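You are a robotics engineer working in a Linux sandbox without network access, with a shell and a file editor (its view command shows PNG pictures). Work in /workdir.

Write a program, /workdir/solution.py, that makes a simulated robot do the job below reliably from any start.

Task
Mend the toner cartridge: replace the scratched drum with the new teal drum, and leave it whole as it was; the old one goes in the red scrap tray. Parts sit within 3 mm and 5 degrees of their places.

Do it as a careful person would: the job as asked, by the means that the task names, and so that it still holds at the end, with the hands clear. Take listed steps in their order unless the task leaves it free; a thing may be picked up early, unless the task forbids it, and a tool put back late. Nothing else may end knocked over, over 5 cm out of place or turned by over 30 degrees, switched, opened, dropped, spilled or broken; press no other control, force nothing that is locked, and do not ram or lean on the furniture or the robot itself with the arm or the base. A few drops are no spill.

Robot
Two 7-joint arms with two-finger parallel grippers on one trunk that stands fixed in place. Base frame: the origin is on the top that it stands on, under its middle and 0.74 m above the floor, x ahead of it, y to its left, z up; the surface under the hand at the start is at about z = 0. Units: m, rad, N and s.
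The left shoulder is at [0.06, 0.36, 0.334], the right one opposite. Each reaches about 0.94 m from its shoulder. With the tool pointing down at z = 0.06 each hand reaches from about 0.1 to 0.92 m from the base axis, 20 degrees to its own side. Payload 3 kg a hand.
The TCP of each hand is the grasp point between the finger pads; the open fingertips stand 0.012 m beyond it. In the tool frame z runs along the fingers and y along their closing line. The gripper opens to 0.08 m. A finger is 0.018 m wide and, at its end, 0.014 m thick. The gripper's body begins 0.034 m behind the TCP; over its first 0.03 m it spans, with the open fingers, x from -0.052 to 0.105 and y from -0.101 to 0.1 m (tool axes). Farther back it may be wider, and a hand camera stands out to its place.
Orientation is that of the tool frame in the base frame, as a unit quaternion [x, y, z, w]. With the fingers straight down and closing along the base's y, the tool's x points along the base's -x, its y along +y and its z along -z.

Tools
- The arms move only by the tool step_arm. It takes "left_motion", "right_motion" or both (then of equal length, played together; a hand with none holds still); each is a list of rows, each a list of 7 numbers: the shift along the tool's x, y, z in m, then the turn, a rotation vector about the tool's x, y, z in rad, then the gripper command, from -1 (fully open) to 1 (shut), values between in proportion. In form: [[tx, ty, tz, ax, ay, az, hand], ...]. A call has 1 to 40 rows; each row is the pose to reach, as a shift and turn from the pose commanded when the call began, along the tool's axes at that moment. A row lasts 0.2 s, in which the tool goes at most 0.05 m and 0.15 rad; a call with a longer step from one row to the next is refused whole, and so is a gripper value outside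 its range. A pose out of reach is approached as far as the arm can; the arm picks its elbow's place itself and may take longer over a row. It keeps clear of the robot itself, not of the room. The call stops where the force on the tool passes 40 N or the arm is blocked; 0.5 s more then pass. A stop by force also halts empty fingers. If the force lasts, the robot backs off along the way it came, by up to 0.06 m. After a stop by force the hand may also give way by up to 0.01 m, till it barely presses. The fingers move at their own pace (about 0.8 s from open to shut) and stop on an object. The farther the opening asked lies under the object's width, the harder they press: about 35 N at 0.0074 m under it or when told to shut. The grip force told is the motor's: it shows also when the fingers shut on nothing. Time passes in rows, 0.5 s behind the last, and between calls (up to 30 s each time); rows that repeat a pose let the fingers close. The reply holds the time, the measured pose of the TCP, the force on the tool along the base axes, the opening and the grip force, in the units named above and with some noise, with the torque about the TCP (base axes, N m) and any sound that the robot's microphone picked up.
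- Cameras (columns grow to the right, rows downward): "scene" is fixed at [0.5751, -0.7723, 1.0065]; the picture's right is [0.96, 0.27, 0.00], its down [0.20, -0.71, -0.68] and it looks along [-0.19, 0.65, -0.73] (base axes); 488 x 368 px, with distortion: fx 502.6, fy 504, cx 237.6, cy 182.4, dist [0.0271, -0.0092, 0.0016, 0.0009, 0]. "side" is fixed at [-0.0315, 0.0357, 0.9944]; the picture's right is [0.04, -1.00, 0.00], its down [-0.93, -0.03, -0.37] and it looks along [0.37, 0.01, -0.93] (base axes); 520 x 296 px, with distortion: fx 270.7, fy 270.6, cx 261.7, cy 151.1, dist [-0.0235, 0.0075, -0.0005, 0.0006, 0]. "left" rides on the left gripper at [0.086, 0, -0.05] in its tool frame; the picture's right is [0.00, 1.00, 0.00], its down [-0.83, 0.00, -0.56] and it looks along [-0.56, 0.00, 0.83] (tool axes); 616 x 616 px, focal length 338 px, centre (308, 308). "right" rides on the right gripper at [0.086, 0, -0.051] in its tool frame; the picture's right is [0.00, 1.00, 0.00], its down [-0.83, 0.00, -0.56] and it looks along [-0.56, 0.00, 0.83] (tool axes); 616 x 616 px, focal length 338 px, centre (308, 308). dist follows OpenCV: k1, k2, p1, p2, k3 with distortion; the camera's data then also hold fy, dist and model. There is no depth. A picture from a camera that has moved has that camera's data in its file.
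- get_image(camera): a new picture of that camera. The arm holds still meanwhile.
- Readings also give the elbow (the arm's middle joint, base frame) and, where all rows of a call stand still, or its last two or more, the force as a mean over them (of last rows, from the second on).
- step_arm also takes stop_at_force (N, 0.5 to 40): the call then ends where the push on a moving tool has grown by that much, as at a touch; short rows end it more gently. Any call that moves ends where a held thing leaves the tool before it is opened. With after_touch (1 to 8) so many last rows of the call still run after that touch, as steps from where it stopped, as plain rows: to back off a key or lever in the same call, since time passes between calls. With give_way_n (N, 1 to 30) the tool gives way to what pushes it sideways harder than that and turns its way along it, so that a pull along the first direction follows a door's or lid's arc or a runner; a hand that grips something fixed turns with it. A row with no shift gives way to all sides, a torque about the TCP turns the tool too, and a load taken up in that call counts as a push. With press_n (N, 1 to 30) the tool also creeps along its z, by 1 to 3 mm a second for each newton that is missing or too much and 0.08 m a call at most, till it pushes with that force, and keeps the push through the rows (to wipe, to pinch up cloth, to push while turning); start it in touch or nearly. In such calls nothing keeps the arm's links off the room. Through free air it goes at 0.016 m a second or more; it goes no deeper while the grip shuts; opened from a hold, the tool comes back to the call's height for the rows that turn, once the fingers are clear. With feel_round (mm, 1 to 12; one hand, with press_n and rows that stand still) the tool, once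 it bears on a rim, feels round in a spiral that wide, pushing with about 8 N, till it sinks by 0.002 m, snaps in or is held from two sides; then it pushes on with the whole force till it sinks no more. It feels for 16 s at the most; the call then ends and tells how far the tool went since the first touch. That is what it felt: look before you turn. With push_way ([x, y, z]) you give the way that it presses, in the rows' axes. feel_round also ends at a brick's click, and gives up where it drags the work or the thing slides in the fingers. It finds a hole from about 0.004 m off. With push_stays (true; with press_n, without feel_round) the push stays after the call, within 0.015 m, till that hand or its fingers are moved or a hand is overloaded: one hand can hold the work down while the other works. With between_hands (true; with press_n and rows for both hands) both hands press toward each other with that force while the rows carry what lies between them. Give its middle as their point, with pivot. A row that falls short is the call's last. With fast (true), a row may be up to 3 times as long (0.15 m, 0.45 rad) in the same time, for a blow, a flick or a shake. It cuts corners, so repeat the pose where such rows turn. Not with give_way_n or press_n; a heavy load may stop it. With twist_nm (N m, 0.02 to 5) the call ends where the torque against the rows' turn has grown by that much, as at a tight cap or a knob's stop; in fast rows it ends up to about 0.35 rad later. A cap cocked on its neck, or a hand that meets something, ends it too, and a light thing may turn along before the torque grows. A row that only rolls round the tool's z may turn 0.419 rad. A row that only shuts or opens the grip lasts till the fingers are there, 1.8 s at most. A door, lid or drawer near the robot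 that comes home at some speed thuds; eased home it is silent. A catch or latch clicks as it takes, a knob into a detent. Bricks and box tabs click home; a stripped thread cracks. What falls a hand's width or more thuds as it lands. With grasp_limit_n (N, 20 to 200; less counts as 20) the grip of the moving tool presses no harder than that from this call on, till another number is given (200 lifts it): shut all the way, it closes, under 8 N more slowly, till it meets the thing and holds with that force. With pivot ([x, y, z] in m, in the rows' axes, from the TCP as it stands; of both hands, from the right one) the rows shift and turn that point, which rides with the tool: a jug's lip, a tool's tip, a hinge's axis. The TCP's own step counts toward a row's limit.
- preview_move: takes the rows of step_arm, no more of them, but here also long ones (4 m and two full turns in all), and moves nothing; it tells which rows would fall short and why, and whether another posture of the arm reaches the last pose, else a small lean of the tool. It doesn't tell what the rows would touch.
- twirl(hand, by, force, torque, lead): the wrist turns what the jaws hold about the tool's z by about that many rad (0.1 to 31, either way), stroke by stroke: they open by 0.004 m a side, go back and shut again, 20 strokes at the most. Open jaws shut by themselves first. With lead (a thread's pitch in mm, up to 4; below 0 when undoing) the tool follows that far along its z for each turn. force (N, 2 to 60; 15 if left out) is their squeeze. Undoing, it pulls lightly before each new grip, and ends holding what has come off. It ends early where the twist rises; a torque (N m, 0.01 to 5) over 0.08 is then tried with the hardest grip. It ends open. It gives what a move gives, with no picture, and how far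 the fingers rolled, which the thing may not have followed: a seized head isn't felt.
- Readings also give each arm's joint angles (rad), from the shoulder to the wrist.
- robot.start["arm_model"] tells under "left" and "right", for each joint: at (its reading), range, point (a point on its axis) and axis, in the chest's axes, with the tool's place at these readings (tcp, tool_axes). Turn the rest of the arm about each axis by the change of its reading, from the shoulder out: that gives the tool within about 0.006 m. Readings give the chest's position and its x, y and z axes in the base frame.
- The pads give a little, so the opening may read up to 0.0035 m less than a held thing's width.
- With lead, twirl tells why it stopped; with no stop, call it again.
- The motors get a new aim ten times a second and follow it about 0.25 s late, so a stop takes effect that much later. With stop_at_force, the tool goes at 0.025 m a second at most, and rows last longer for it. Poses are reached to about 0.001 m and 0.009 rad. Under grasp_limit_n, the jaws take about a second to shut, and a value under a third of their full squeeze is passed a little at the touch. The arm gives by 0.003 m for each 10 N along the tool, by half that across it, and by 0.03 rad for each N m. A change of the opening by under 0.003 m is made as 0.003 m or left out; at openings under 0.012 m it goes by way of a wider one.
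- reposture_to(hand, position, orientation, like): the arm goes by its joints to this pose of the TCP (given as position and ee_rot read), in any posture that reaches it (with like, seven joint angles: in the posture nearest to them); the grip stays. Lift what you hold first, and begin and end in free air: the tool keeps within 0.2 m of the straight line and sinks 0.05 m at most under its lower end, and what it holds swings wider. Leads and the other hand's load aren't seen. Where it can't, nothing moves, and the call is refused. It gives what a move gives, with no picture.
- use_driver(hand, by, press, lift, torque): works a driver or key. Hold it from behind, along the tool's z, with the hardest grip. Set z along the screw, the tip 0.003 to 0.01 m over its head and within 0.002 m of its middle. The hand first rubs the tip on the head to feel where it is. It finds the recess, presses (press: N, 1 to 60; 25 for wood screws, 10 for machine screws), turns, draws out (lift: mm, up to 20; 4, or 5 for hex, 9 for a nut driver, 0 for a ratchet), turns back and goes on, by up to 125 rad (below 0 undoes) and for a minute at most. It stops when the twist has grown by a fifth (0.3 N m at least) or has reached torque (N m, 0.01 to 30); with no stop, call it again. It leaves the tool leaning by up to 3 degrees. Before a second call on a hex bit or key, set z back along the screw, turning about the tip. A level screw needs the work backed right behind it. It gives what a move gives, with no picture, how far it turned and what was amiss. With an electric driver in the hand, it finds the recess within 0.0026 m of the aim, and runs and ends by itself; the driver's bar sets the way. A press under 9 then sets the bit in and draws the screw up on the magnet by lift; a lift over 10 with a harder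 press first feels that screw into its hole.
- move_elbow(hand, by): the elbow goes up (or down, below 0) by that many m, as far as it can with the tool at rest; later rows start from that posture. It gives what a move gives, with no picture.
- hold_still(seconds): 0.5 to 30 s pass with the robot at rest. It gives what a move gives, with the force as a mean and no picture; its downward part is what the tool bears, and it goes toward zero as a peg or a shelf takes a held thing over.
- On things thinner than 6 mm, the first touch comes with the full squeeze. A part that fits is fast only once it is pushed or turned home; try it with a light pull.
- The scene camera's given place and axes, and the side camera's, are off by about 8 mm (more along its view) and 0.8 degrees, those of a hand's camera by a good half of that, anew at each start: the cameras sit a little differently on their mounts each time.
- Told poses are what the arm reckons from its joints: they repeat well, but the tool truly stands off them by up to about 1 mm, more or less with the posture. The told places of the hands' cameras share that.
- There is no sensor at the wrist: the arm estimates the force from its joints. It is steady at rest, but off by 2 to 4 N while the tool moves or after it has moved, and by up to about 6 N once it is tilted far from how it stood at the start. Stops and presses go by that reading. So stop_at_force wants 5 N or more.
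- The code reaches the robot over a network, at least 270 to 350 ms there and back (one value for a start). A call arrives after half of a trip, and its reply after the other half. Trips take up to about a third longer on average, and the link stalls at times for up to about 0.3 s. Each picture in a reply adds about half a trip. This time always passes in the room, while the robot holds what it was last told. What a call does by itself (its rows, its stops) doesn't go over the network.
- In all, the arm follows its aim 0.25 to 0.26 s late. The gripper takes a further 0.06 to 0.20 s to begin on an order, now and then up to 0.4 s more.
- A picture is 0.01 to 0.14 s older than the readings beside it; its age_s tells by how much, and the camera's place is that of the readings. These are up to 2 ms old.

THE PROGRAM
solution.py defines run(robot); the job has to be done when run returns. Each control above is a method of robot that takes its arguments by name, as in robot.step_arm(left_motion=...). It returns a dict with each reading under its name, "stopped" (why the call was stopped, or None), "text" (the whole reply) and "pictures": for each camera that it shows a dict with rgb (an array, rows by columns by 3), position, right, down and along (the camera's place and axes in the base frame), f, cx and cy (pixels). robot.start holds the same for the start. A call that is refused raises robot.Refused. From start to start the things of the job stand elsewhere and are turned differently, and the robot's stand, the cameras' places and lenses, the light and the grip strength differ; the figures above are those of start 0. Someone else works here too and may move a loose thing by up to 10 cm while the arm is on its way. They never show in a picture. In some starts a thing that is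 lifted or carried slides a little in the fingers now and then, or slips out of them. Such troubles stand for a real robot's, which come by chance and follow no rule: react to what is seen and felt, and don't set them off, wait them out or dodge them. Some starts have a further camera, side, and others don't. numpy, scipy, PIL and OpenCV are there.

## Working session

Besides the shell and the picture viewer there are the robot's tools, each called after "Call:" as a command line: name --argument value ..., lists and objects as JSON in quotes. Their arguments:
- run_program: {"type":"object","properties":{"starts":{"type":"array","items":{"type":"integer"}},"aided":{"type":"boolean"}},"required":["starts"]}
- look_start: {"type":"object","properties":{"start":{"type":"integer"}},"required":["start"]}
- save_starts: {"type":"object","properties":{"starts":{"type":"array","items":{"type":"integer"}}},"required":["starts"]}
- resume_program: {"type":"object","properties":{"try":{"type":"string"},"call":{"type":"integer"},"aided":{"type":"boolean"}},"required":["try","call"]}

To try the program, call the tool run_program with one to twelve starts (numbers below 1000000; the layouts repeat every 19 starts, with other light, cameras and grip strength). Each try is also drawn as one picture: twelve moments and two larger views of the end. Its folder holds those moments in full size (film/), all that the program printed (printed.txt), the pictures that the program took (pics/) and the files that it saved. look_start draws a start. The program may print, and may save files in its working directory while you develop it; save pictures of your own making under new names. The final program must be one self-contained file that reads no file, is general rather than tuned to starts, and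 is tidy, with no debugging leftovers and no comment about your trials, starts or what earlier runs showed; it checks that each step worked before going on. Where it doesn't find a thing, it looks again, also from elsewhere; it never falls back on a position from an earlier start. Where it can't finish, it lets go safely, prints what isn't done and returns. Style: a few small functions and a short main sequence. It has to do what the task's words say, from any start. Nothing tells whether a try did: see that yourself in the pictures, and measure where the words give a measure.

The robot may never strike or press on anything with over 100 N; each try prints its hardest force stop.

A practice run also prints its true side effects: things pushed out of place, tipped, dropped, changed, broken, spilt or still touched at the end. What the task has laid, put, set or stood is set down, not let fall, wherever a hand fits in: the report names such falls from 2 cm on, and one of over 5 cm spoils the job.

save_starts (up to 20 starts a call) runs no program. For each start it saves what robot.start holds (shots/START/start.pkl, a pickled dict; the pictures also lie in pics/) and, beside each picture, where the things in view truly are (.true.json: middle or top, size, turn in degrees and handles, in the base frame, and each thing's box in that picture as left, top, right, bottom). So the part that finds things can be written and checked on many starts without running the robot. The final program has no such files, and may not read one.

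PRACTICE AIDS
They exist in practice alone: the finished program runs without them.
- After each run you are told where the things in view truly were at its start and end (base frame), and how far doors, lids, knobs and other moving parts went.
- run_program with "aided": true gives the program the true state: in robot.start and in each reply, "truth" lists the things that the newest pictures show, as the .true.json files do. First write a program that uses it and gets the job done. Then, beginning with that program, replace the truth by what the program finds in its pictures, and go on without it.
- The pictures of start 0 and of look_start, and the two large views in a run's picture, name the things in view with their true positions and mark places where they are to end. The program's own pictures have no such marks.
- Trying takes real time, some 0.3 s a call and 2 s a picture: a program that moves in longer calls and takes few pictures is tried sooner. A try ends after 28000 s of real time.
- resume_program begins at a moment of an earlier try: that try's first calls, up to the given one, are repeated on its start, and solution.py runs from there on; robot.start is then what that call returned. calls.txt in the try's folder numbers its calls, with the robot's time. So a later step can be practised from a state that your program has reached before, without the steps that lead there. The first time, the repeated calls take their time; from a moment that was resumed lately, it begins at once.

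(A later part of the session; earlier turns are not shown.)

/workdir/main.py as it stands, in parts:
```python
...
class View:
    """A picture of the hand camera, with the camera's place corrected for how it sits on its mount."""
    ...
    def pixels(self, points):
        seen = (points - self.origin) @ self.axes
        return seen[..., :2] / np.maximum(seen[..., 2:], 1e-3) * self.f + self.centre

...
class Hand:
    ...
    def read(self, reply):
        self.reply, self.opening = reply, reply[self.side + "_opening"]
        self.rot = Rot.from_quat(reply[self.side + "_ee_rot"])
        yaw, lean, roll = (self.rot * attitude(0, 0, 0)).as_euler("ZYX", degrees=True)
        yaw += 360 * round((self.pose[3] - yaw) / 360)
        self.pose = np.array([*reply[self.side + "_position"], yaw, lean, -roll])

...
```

Call:
run_program --starts '[0,1,10,13]' --aided true

```text
start 0: the program ran to its end; ended at 145 s after 62 calls; force stops 0; side effects: tc bearing2 is still touched; picture: runs/027_start0/film.png
truly, at the start (base frame, m): new teal drum middle [0.338, 0.096, 0.026], turned -84.0 degrees; bearing cap middle [0.198, 0.173, 0.046], turned -90.0 degrees; bearing cap middle [0.198, -0.093, 0.046], turned -90.0 degrees; drum guard middle [0.207, 0.04, 0.057], turned -90.0 degrees; scratched drum middle [0.198, 0.04, 0.034], turned -90.0 degrees; tray top [0.438, 0.04, 0.004], turned -90.0 degrees; cartridge leaflet middle [0.611, 0.096, 0.133], turned -92.0 degrees; key chart middle [0.529, -0.41, 0.133], turned -90.0 degrees; red scrap tray middle [0.438, 0.04, 0.015], turned -90.0 degrees; drum cradle middle [0.338, 0.096, 0.012], turned -84.0 degrees; six key cap middle [0.334, -0.208, 0.014], turned -90.0 degrees; lock key cap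 middle [0.334, -0.25, 0.014], turned -90.0 degrees
truly, at the end (base frame, m): new teal drum middle [0.338, 0.096, 0.026], turned -84.0 degrees; bearing cap middle [0.259, -0.018, 0.059], turned -90.0 degrees; bearing cap middle [0.198, -0.092, 0.06], turned -90.0 degrees; drum guard middle [0.106, 0.081, 0.015], turned -90.0 degrees; scratched drum middle [0.198, 0.041, 0.034], turned -90.0 degrees; tray top [0.438, 0.04, 0.004], turned -90.0 degrees; back key cap middle [0.25, -0.208, 0.014], turned -90.0 degrees; refilled toner cartridge middle [0.227, 0.041, 0.025], turned -90.0 degrees; zero key cap middle [0.292, -0.2, 0.014], turned -90.0 degrees; eight key cap middle [0.25, -0.25, 0.014], turned -90.0 degrees; six key cap middle [0.334, -0.208, 0.014], turned -90.0 degrees; minus key cap middle [0.292, -0.25, 0.014], turned -90.0 degrees; key drying rack middle [0.296, -0.25, 0.007], turned -90.0 degrees; four key cap middle [0.25, -0.292, 0.014], turned -90.0 degrees; lock key cap middle [0.334, -0.25, 0.014], turned -90.0 degrees; two key cap middle [0.292, -0.292, 0.014], turned -90.0 degrees
Not done: a part did not come off

start 1: the program ran to its end; ended at 82 s after 42 calls; force stops 1, the hardest at 42 N; side effects: tc guard is still touched; picture: runs/027_start1/film.png
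truly, at the start (base frame, m): new teal drum middle [0.242, 0.133, 0.026], turned -96.0 degrees; bearing cap middle [0.098, 0.223, 0.046], turned -90.0 degrees; bearing cap middle [0.098, -0.043, 0.046], turned -90.0 degrees; drum guard middle [0.107, 0.09, 0.057], turned -90.0 degrees; scratched drum middle [0.098, 0.09, 0.034], turned -90.0 degrees; tray top [0.338, 0.09, 0.004], turned -90.0 degrees; cartridge leaflet middle [0.511, 0.126, 0.133], turned -87.0 degrees; red scrap tray middle [0.338, 0.09, 0.015], turned -90.0 degrees
truly, at the end (base frame, m): new teal drum middle [0.242, 0.133, 0.026], turned -96.0 degrees; bearing cap middle [0.097, 0.183, 0.046], turned -90.0 degrees; bearing cap middle [0.097, -0.083, 0.046], turned -90.0 degrees; drum guard middle [0.192, 0.173, 0.113], turned -53.0 degrees; scratched drum middle [0.097, 0.05, 0.034], turned -90.0 degrees; tray top [0.338, 0.09, 0.004], turned -90.0 degrees; drum cradle middle [0.242, 0.133, 0.012], turned -96.0 degrees; refilled toner cartridge middle [0.126, 0.05, 0.025], turned -90.0 degrees; red scrap tray middle [0.338, 0.09, 0.015], turned -90.0 degrees; cartridge leaflet middle [0.511, 0.126, 0.133], turned -87.0 degrees; zero key cap middle [0.192, -0.15, 0.014], turned -90.0 degrees; back key cap middle [0.15, -0.158, 0.014], turned -90.0 degrees; six key cap middle [0.234, -0.158, 0.014], turned -90.0 degrees; minus key cap middle [0.192, -0.2, 0.014], turned -90.0 degrees; eight key cap middle [0.15, -0.2, 0.014], turned -90.0 degrees; lock key cap middle [0.234, -0.2, 0.014], turned -90.0 degrees
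Not done: the right hand was stopped: stopped in row 9 (right hand): the force on the tool passed its limit at 42 N (the readings are from after the stop); the commanded pose is now the measured one

start 10: the program ran to its end; ended at 244 s after 119 calls; force stops 0; side effects: none; picture: runs/027_start10/film.png
truly, at the start (base frame, m): new teal drum middle [0.335, 0.1, 0.026], turned -96.0 degrees; bearing cap middle [0.198, 0.273, 0.046], turned -90.0 degrees; bearing cap middle [0.198, 0.007, 0.046], turned -90.0 degrees; drum guard middle [0.207, 0.14, 0.057], turned -90.0 degrees; scratched drum middle [0.198, 0.14, 0.034], turned -90.0 degrees; tray top [0.438, 0.14, 0.004], turned -90.0 degrees; cartridge leaflet middle [0.624, 0.143, 0.133], turned -89.0 degrees; red scrap tray middle [0.438, 0.14, 0.015], turned -90.0 degrees; key chart middle [0.529, -0.31, 0.133], turned -90.0 degrees; six key cap middle [0.334, -0.108, 0.014], turned -90.0 degrees; lock key cap middle [0.334, -0.15, 0.014], turned -90.0 degrees; drum cradle middle [0.335, 0.1, 0.012], turned -96.0 degrees; zero key cap middle [0.292, -0.1, 0.014], turned -90.0 degrees; point key cap middle [0.334, -0.192, 0.014], turned -90.0 degrees; minus key cap middle [0.292, -0.15, 0.014], turned -90.0 degrees; key drying rack middle [0.296, -0.15, 0.007], turned -90.0 degrees
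truly, at the end (base frame, m): new teal drum middle [0.2, 0.099, 0.034], turned -90.0 degrees; bearing cap middle [0.262, 0.041, 0.059], turned -90.0 degrees; bearing cap middle [0.201, -0.034, 0.048], turned -89.0 degrees; drum guard middle [0.105, 0.1, 0.015], turned -90.0 degrees; scratched drum middle [0.434, 0.142, 0.017], turned -90.0 degrees; tray top [0.438, 0.14, 0.004], turned -90.0 degrees; back key cap middle [0.25, -0.108, 0.014], turned -90.0 degrees; zero key cap middle [0.292, -0.1, 0.014], turned -90.0 degrees; eight key cap middle [0.25, -0.15, 0.014], turned -90.0 degrees; refilled toner cartridge middle [0.229, 0.099, 0.025], turned -90.0 degrees; minus key cap middle [0.292, -0.15, 0.014], turned -90.0 degrees; six key cap middle [0.334, -0.108, 0.014], turned -90.0 degrees; key drying rack middle [0.296, -0.15, 0.007], turned -90.0 degrees; four key cap middle [0.25, -0.192, 0.014], turned -90.0 degrees; lock key cap middle [0.334, -0.15, 0.014], turned -90.0 degrees; two key cap middle [0.292, -0.192, 0.014], turned -90.0 degrees
Not done: cap did not snap

start 13: the program ran to its end; ended at 195 s after 89 calls; force stops 0; side effects: none; picture: runs/027_start13/film.png
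truly, at the start (base frame, m): new teal drum middle [0.117, 0.003, 0.013], turned -96.0 degrees; bearing cap middle [0.198, 0.173, 0.046], turned -90.0 degrees; bearing cap middle [0.198, -0.093, 0.046], turned -90.0 degrees; drum guard middle [0.207, 0.04, 0.057], turned -90.0 degrees; tray top [0.438, 0.04, 0.004], turned -90.0 degrees; key chart middle [0.529, -0.41, 0.133], turned -90.0 degrees; cartridge leaflet middle [0.601, 0.091, 0.133], turned -92.0 degrees; six key cap middle [0.334, -0.208, 0.014], turned -90.0 degrees; lock key cap middle [0.334, -0.25, 0.014], turned -90.0 degrees; red scrap tray middle [0.438, 0.04, 0.015], turned -90.0 degrees; point key cap middle [0.334, -0.292, 0.014], turned -90.0 degrees; zero key cap middle [0.292, -0.2, 0.014], turned -90.0 degrees; minus key cap middle [0.292, -0.25, 0.014], turned -90.0 degrees; key drying rack middle [0.296, -0.25, 0.007], turned -90.0 degrees; two key cap middle [0.292, -0.292, 0.014], turned -90.0 degrees; drum cradle middle [0.338, 0.04, 0.012], turned -90.0 degrees
truly, at the end (base frame, m): new teal drum middle [0.117, 0.003, 0.013], turned -96.0 degrees; bearing cap middle [0.262, -0.017, 0.059], turned -90.0 degrees; bearing cap middle [0.261, -0.044, 0.059], turned -90.0 degrees; drum guard middle [0.237, 0.255, 0.015], turned 5.0 degrees; scratched drum middle [0.434, 0.041, 0.017], turned -90.0 degrees; tray top [0.438, 0.04, 0.004], turned -90.0 degrees; refilled toner cartridge middle [0.229, 0.041, 0.025], turned -90.0 degrees; drum cradle middle [0.338, 0.04, 0.012], turned -90.0 degrees; back key cap middle [0.25, -0.208, 0.014], turned -90.0 degrees; zero key cap middle [0.292, -0.2, 0.014], turned -90.0 degrees; eight key cap middle [0.25, -0.25, 0.014], turned -90.0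 degrees; six key cap middle [0.334, -0.208, 0.014], turned -90.0 degrees; red scrap tray middle [0.438, 0.04, 0.015], turned -90.0 degrees; minus key cap middle [0.292, -0.25, 0.014], turned -90.0 degrees; key drying rack middle [0.296, -0.25, 0.007], turned -90.0 degrees; lock key cap middle [0.334, -0.25, 0.014], turned -90.0 degrees
Not done: not found
```

```bash
cd /workdir && f(){ python3 lg.py runs/$1 $2 $3| sed 's/travel>move/tm/; s/locate>look>//'; echo; }; f 027_start0 52; f 027_start1 17; f 027_start10 106; f 027_start13 17 36
```

```text
52 117s take_cap_>find_cart>tm R [258.5  40.5 159.5] e[-0.6  0.4 -0.3] o80.0 F[ 0 -1  0] 
53 take_cap_>find_cart>picture
54 121s take_cap_>grasp>hover>tm R [198.6 -93.2  90.1] e[ 0.5 -0.4  0.1] o31.7 F[-1  1  1] 
55 122s take_cap_>grasp>hover>move R [198.2 -92.3  78.1] e[0.1 0.5 0.1] o31.7 F[-1  0  3] 
56 125s take_cap_>grasp>lower R [198.  -93.   58.3] e[-0.1 -0.2  2.3] o32.0 F[-1 -1 13] STOP in row 9 (
57 127s take_cap_>grasp>jaws R [197.9 -92.6  58.4] e[-0.1  0.4  0.1] o25.1 F[-1  0  9]  C[198. -92.  46.] -90/0 O[198.  41.  34.] -90/15 B[227.  41.  25.] -90/0
58 132s take_cap_>pull_off>move L [263.8  75.5  81.4] e[-0.2  0.2 -0.4] o0.0 F[-1 -2  2] 
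59 135s take_cap_>pull_off>lower L [264.9  75.   66.2] e[ 0.9 -0.5  9.6] o0.0 F[ 0 -2  4] STOP in row 13 
60 138s take_cap_>pull_off L [264.8  74.9  65.7] e[-0.1 -0.1 -0.5] o0.0 F[-5  1 27] heard: pop  C[259. -18.  59.] -90/0 C[198. -92.  47.] -90/0
61 140s take_cap_>pull_off>move R [198.2 -92.6  72.4] e[ 0.4 -0.   0. ] o25.1 F[-1  0  0]  C[198. -92.  60.] -90/0
62 145s take_cap_>pull_off>move L [498.  404.9 442.2] e[-2.1  4.  -7. ] o0.0 F[-3 -1  0] 

17 find_cart>picture
18 make_room>reaches ow 3, 4, 5 (row 3: the arm would meet the other arm; short by 0.038 m and 0.052 rad; no clear posture reaches the last p
19 make_room>reaches ow 3, 4, 5 (row 3: the arm would meet the other arm; short by 0.024 m and 0.035 rad; no clear posture reaches the last p
20 make_room>reaches ow 3 (row 3: the arm would meet the other arm; short by 0.006 m and 0.017 rad; another posture of the arm reaches the la
21 make_room>reaches OK
22 make_room>reaches OK
23 37s make_room>grasp>hover>tm R [107.   88.8 105.8] e[ 0.5 -0.4 -0.2] o38.4 F[-3 -1  0] 
24 39s make_room>grasp>hover>move R [107.   89.4  94. ] e[0.5 0.2 0. ] o38.4 F[-2  0 -2] 
25 41s make_room>grasp>lower R [106.1  89.3  72.1] e[-0.4  0.1  0.1] o38.4 F[ 0 -1  0] 
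26 43s make_room>grasp>jaws R [106.2  89.2  72.2] e[ 0.1 -0.1  0.1] o13.3 F[ 0 -1  0]  C[ 97. 223.  46.] -90/0 C[ 97. -43.  46.] -90/0 G[106.  90.  57.] -90/0 B[126.  90.  25.] -90/0
27 46s make_room>slide>move R [106.1  49.3  72.1] e[-0.5  0.1 -0.1] o13.3 F[-2  1  1]  C[ 97. 183.  46.] -90/0 C[ 97. -83.  46.] -90/0 G[106.  50.  57.] -90/0 O[97. 50. 34.] -90/4 B[126.  51.  25.] -90/0
28 48s make_room>release>jaws R [106.3  49.3  72. ] e[ 0.2  0.  -0.1] o21.3 F[0 0 0]  C[ 98. -83.  46.] -90/0 O[98. 50. 34.] -90/4 B[126.  50.  25.] -90/0
29 50s make_room>release>move R [106.1  48.8 111.8] e[-0.2 -0.5 -0.2] o21.3 F[ 0  0 -1] 
30 52s make_room>find_cart>tm R [160.3  49.7 160.3] e[0.3 0.5 0.5] o80.1 F[ 1 -1 -1] 
31 make_room>find_cart>picture
32 take_guar>free_plac>reaches OK
33 56s take_guar>grasp>hover>tm R [105.7  49.2 105.7] e[-0.4 -0.4 -0.3] o38.4 F[ 1  0 -1] 
34 57s take_guar>grasp>hover>move R [106.6  50.5  94.3] e[0.5 0.9 0.3] o38.4 F[ 0  0 -1] 
35 60s take_guar>grasp>lower R [105.5  49.   71.5] e[-0.6 -0.6 -0.5] o38.4 F[ 0 -1  0] 
36 62s take_guar>grasp>jaws R [105.6  49.1  71.6] e[0.1 0.1 0.1] o13.3 F[0 0 0]  C[ 97. -83.  46.] -90/0 O[96. 50. 34.] -90/15 B[125.  50.  25.] -90/0
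37 67s take_guar>pull_off>move L [163.3 161.7  81. ] e[ 0.1 -0.3 -0. ] o0.0 F[2 0 1] 
38 70s take_guar>pull_off>lower L [163.7 161.5  67.1] e[ 0.6 -0.3 11.2] o0.0 F[ 3 -1  1] STOP in row 12 
39 73s take_guar>pull_off L [163.8 161.6  66.6] e[ 0.1  0.1 -0.5] o0.0 F[-2  1 27] 
40 75s take_guar>pull_off>move R [106.   49.   85.7] e[0.4 0.  0.2] o13.3 F[ 0  0 -2] heard: pop  G[106.  50.  71.] -90/0 O[97. 50. 34.] -90/15 B[126.  50.  25.] -90/0
41 80s take_guar>pull_off>move L [499.3 397.1 445.4] e[-0.7 -2.3 -5.4] o0.0 F[ 0 -1  0]  G[106.  51.  71.] -90/0
42 82s take_guar>set_down>hover>tm R [187.4 180.2 127.4] e[-102.6 -219.9   66.5] o13.3 F[ 0 -1 -1] STOP in row 9 ( G[192. 173. 113.] -53/2

106 218s fit_new_d>set_down>lower R [200.1  98.9  40.3] e[-0.  -0.1  3.8] o22.7 F[-1 -1  2] STOP in row 15  N[200.  99.  34.] -90/1
107 220s fit_new_d>release>jaws R [200.8  98.1  40.3] e[ 0.7 -0.8  0. ] o30.8 F[-1 -2  0] 
108 222s fit_new_d>release>move R [200.3  98.5  80. ] e[-0.5  0.4 -0.3] o30.8 F[-1 -2  0] 
109 223s fit_cap>find_cart>tm R [261.3  99.3 160.1] e[-0.  -0.1  0.3] o79.8 F[-1  0  0] 
110 fit_cap>find_cart>picture
111 226s fit_cap>grasp>hover>tm R [261.5  15.5 103. ] e[-0.6  0.   0.2] o32.2 F[ 0 -2  0] 
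112 228s fit_cap>grasp>hover>move R [262.6  15.8  91.3] e[0.5 0.3 0.5] o32.2 F[-1 -1  0] 
113 231s fit_cap>grasp>lower R [263.1  15.6  68.4] e[ 1.   0.1 -0.4] o32.2 F[ 1 -1  0] 
114 232s fit_cap>grasp>jaws R [263.   15.7  68.6] e[-0.1  0.1  0.2] o25.2 F[ 0 -1  1]  C[263.  15.  59.] -90/0
115 234s fit_cap>set_down>hover>tm R [199.8 -33.9  85.4] e[-1.2 -0.2 -0.6] o25.2 F[-1 -2  0]  C[200. -35.  76.] -89/0
116 236s fit_cap>set_down>hover>move R [201.4 -34.2  74.4] e[ 0.4 -0.5  0.4] o25.2 F[-2 -1  0]  C[201. -35.  65.] -90/0
117 240s fit_cap>set_down>lower R [201.2 -33.6  58.1] e[ 0.2  0.1 10.1] o25.2 F[-3 -2  4] STOP in row 16  C[262.  41.  59.] -90/0 C[201. -34.  49.] -89/1
118 242s fit_cap>release>jaws R [201.1 -33.7  58.1] e[-0.1 -0.1  0. ] o31.1 F[-2 -1  0]  C[201. -34.  48.] -89/0 B[229.  99.  25.] -90/0
119 243s fit_cap>release>move R [200.5 -33.8  97.5] e[-0.6 -0.1 -0.6] o31.1 F[-1 -1 -2] 

17 find_cart>picture
18 make_room>reaches OK
19 make_room>reaches OK
20 take_guar>free_plac>reaches OK
21 37s take_guar>grasp>hover>tm R [206.7  41.1 105.6] e[-0.3  0.2 -0.4] o38.8 F[0 1 0] 
22 39s take_guar>grasp>hover>move R [206.8  41.2  94.6] e[-0.2  0.3  0.6] o38.8 F[-1  1  0] 
23 41s take_guar>grasp>lower R [207.8  40.3  71.9] e[ 0.8 -0.6 -0.1] o38.8 F[-1  1  0] 
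24 44s take_guar>grasp>jaws R [207.6  40.5  71. ] e[-0.2  0.2 -0.9] o13.5 F[-2  1  0]  C[199. 173.  46.] -90/0 C[199. -93.  46.] -90/0 G[208.  40.  57.] -90/0
25 48s take_guar>pull_off>move L [263.1 153.   81.8] e[-0.9 -0.1  0.5] o0.0 F[2 2 0] 
26 51s take_guar>pull_off>lower L [264.5 153.1  67. ] e[-0.   0.2 11.1] o0.0 F[3 2 1] STOP in row 14 
27 54s take_guar>pull_off L [264.6 153.2  66.5] e[ 0.1  0.1 -0.5] o0.0 F[-3  3 25] 
28 56s take_guar>pull_off>move R [207.7  40.3  84.9] e[0. 0. 0.] o13.5 F[ 0  1 -1] heard: pop  G[208.  40.  71.] -90/0 B[228.  40.  25.] -90/0
29 61s take_guar>pull_off>move L [496.9 398.2 446.7] e[-2.9 -2.6 -2.8] o0.0 F[2 0 0] 
30 65s take_guar>set_down>hover>tm R [241.3 260.2  64.3] e[ 1.3 -0.1  3.3] o14.4 F[ 2 -4  6]  G[238. 259.  51.] 5/18
31 67s take_guar>set_down>hover>move R [239.8 259.4  48.5] e[-0.2 -0.6 -0.5] o15.0 F[ 1 -5  8]  G[238. 259.  36.] 6/10
32 68s take_guar>set_down>lower R [239.7 257.7  47.3] e[-0.3 -2.3 20.3] o14.4 F[ 2 -6  2] STOP in row 2 ( G[238. 257.  35.] 5/10
33 70s take_guar>release>jaws R [239.6 257.   47. ] e[-0.1 -0.7 -0.3] o22.0 F[-1  0  0]  G[237. 255.  15.] 5/0
34 72s take_guar>release>move R [238.9 258.9  87.9] e[-0.7  1.9  0.9] o22.0 F[ 0  0 -1] 
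35 76s take_cap_>find_cart>tm R [258.2  41.2 159.4] e[-1.   0.3 -0.4] o80.0 F[-1  0  0] 
36 take_cap_>find_cart>picture O[199.  40.  34.] -90/15
```

View /workdir/runs/027_start1/film.png

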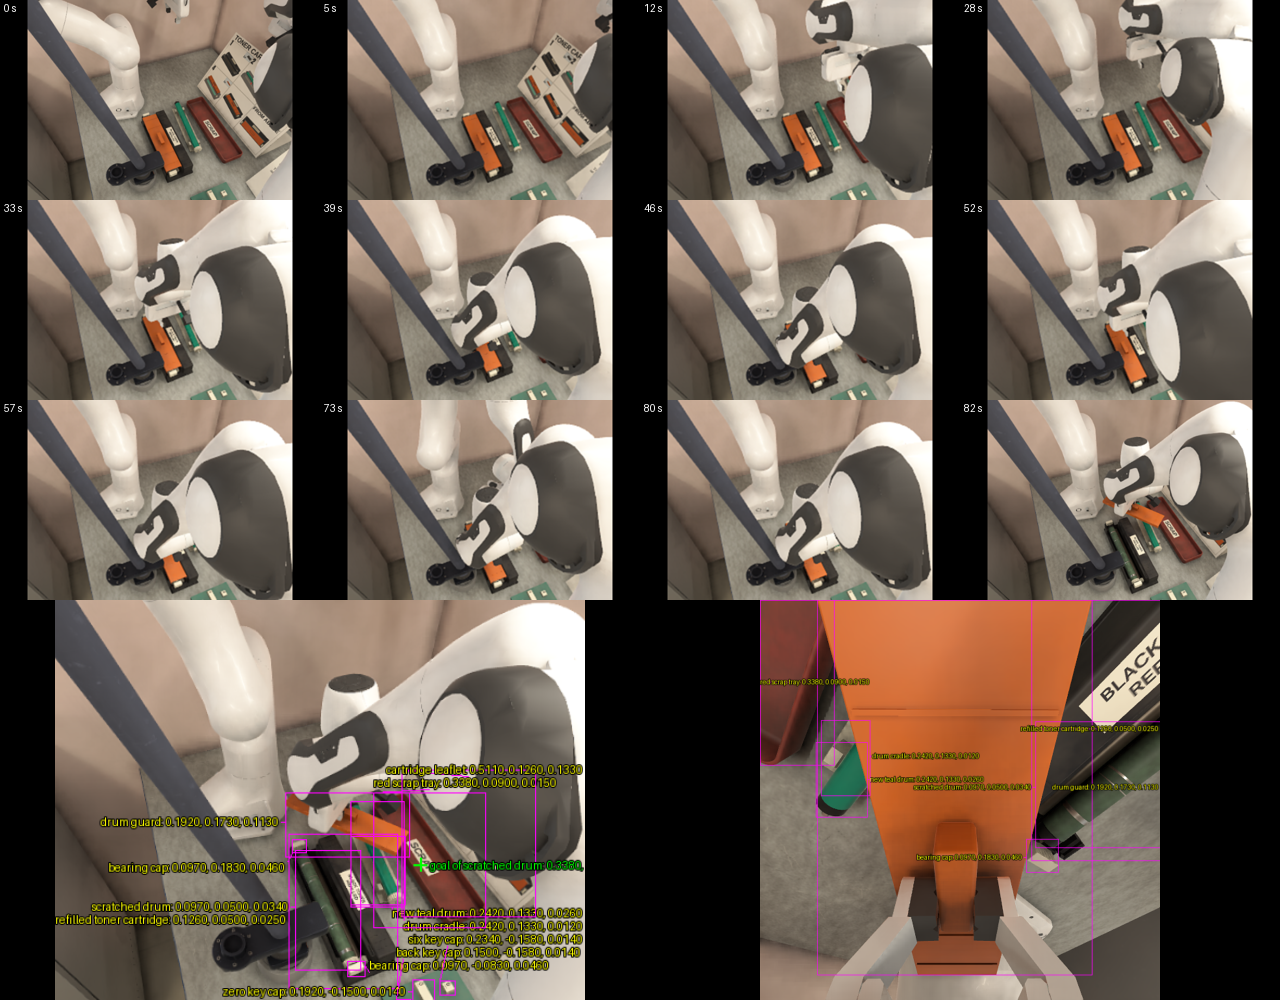

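```bash
cd /workdir && cat > t6.py <<'EOF'
exec(open('main.py').read())
import pickle,sys
def crop(run,n,c,z,half=0.045,res=0.00015):
    d=pickle.load(open(f'runs/{run}/log.pkl','rb')); p=[p for p in d['pics'] if p['n']==n][0]; v=View(p,d['mount'])
    t=np.arange(half,-half,-res); Y,X=np.meshgrid(c[1]+t,c[0]+t)
    im=cv2.remap(v.rgb,v.pixels(np.dstack([X,Y,X*0+z])).astype(np.float32),None,cv2.INTER_CUBIC)[...,::-1]
    im=(255*(im/255.)**0.55).astype(np.uint8).copy()
    P=lambda x,y:(int((half-y)/res),int((half-x)/res))
    for s in(1,-1): cv2.rectangle(im,P(s*0.016,-0.009),P(s*0.030,0.009),(0,255,255),1)
    return im
cv2.imwrite('view/m.png',np.hstack([crop('027_start0',53,(0.198,-0.093),0.046),crop('026_start0',100,(0.1995,-0.092),0.044),crop('026_start0',100,(0.1995,0.174),0.044)]))
EOF
python3 t6.py
```

```text
(no output)
```

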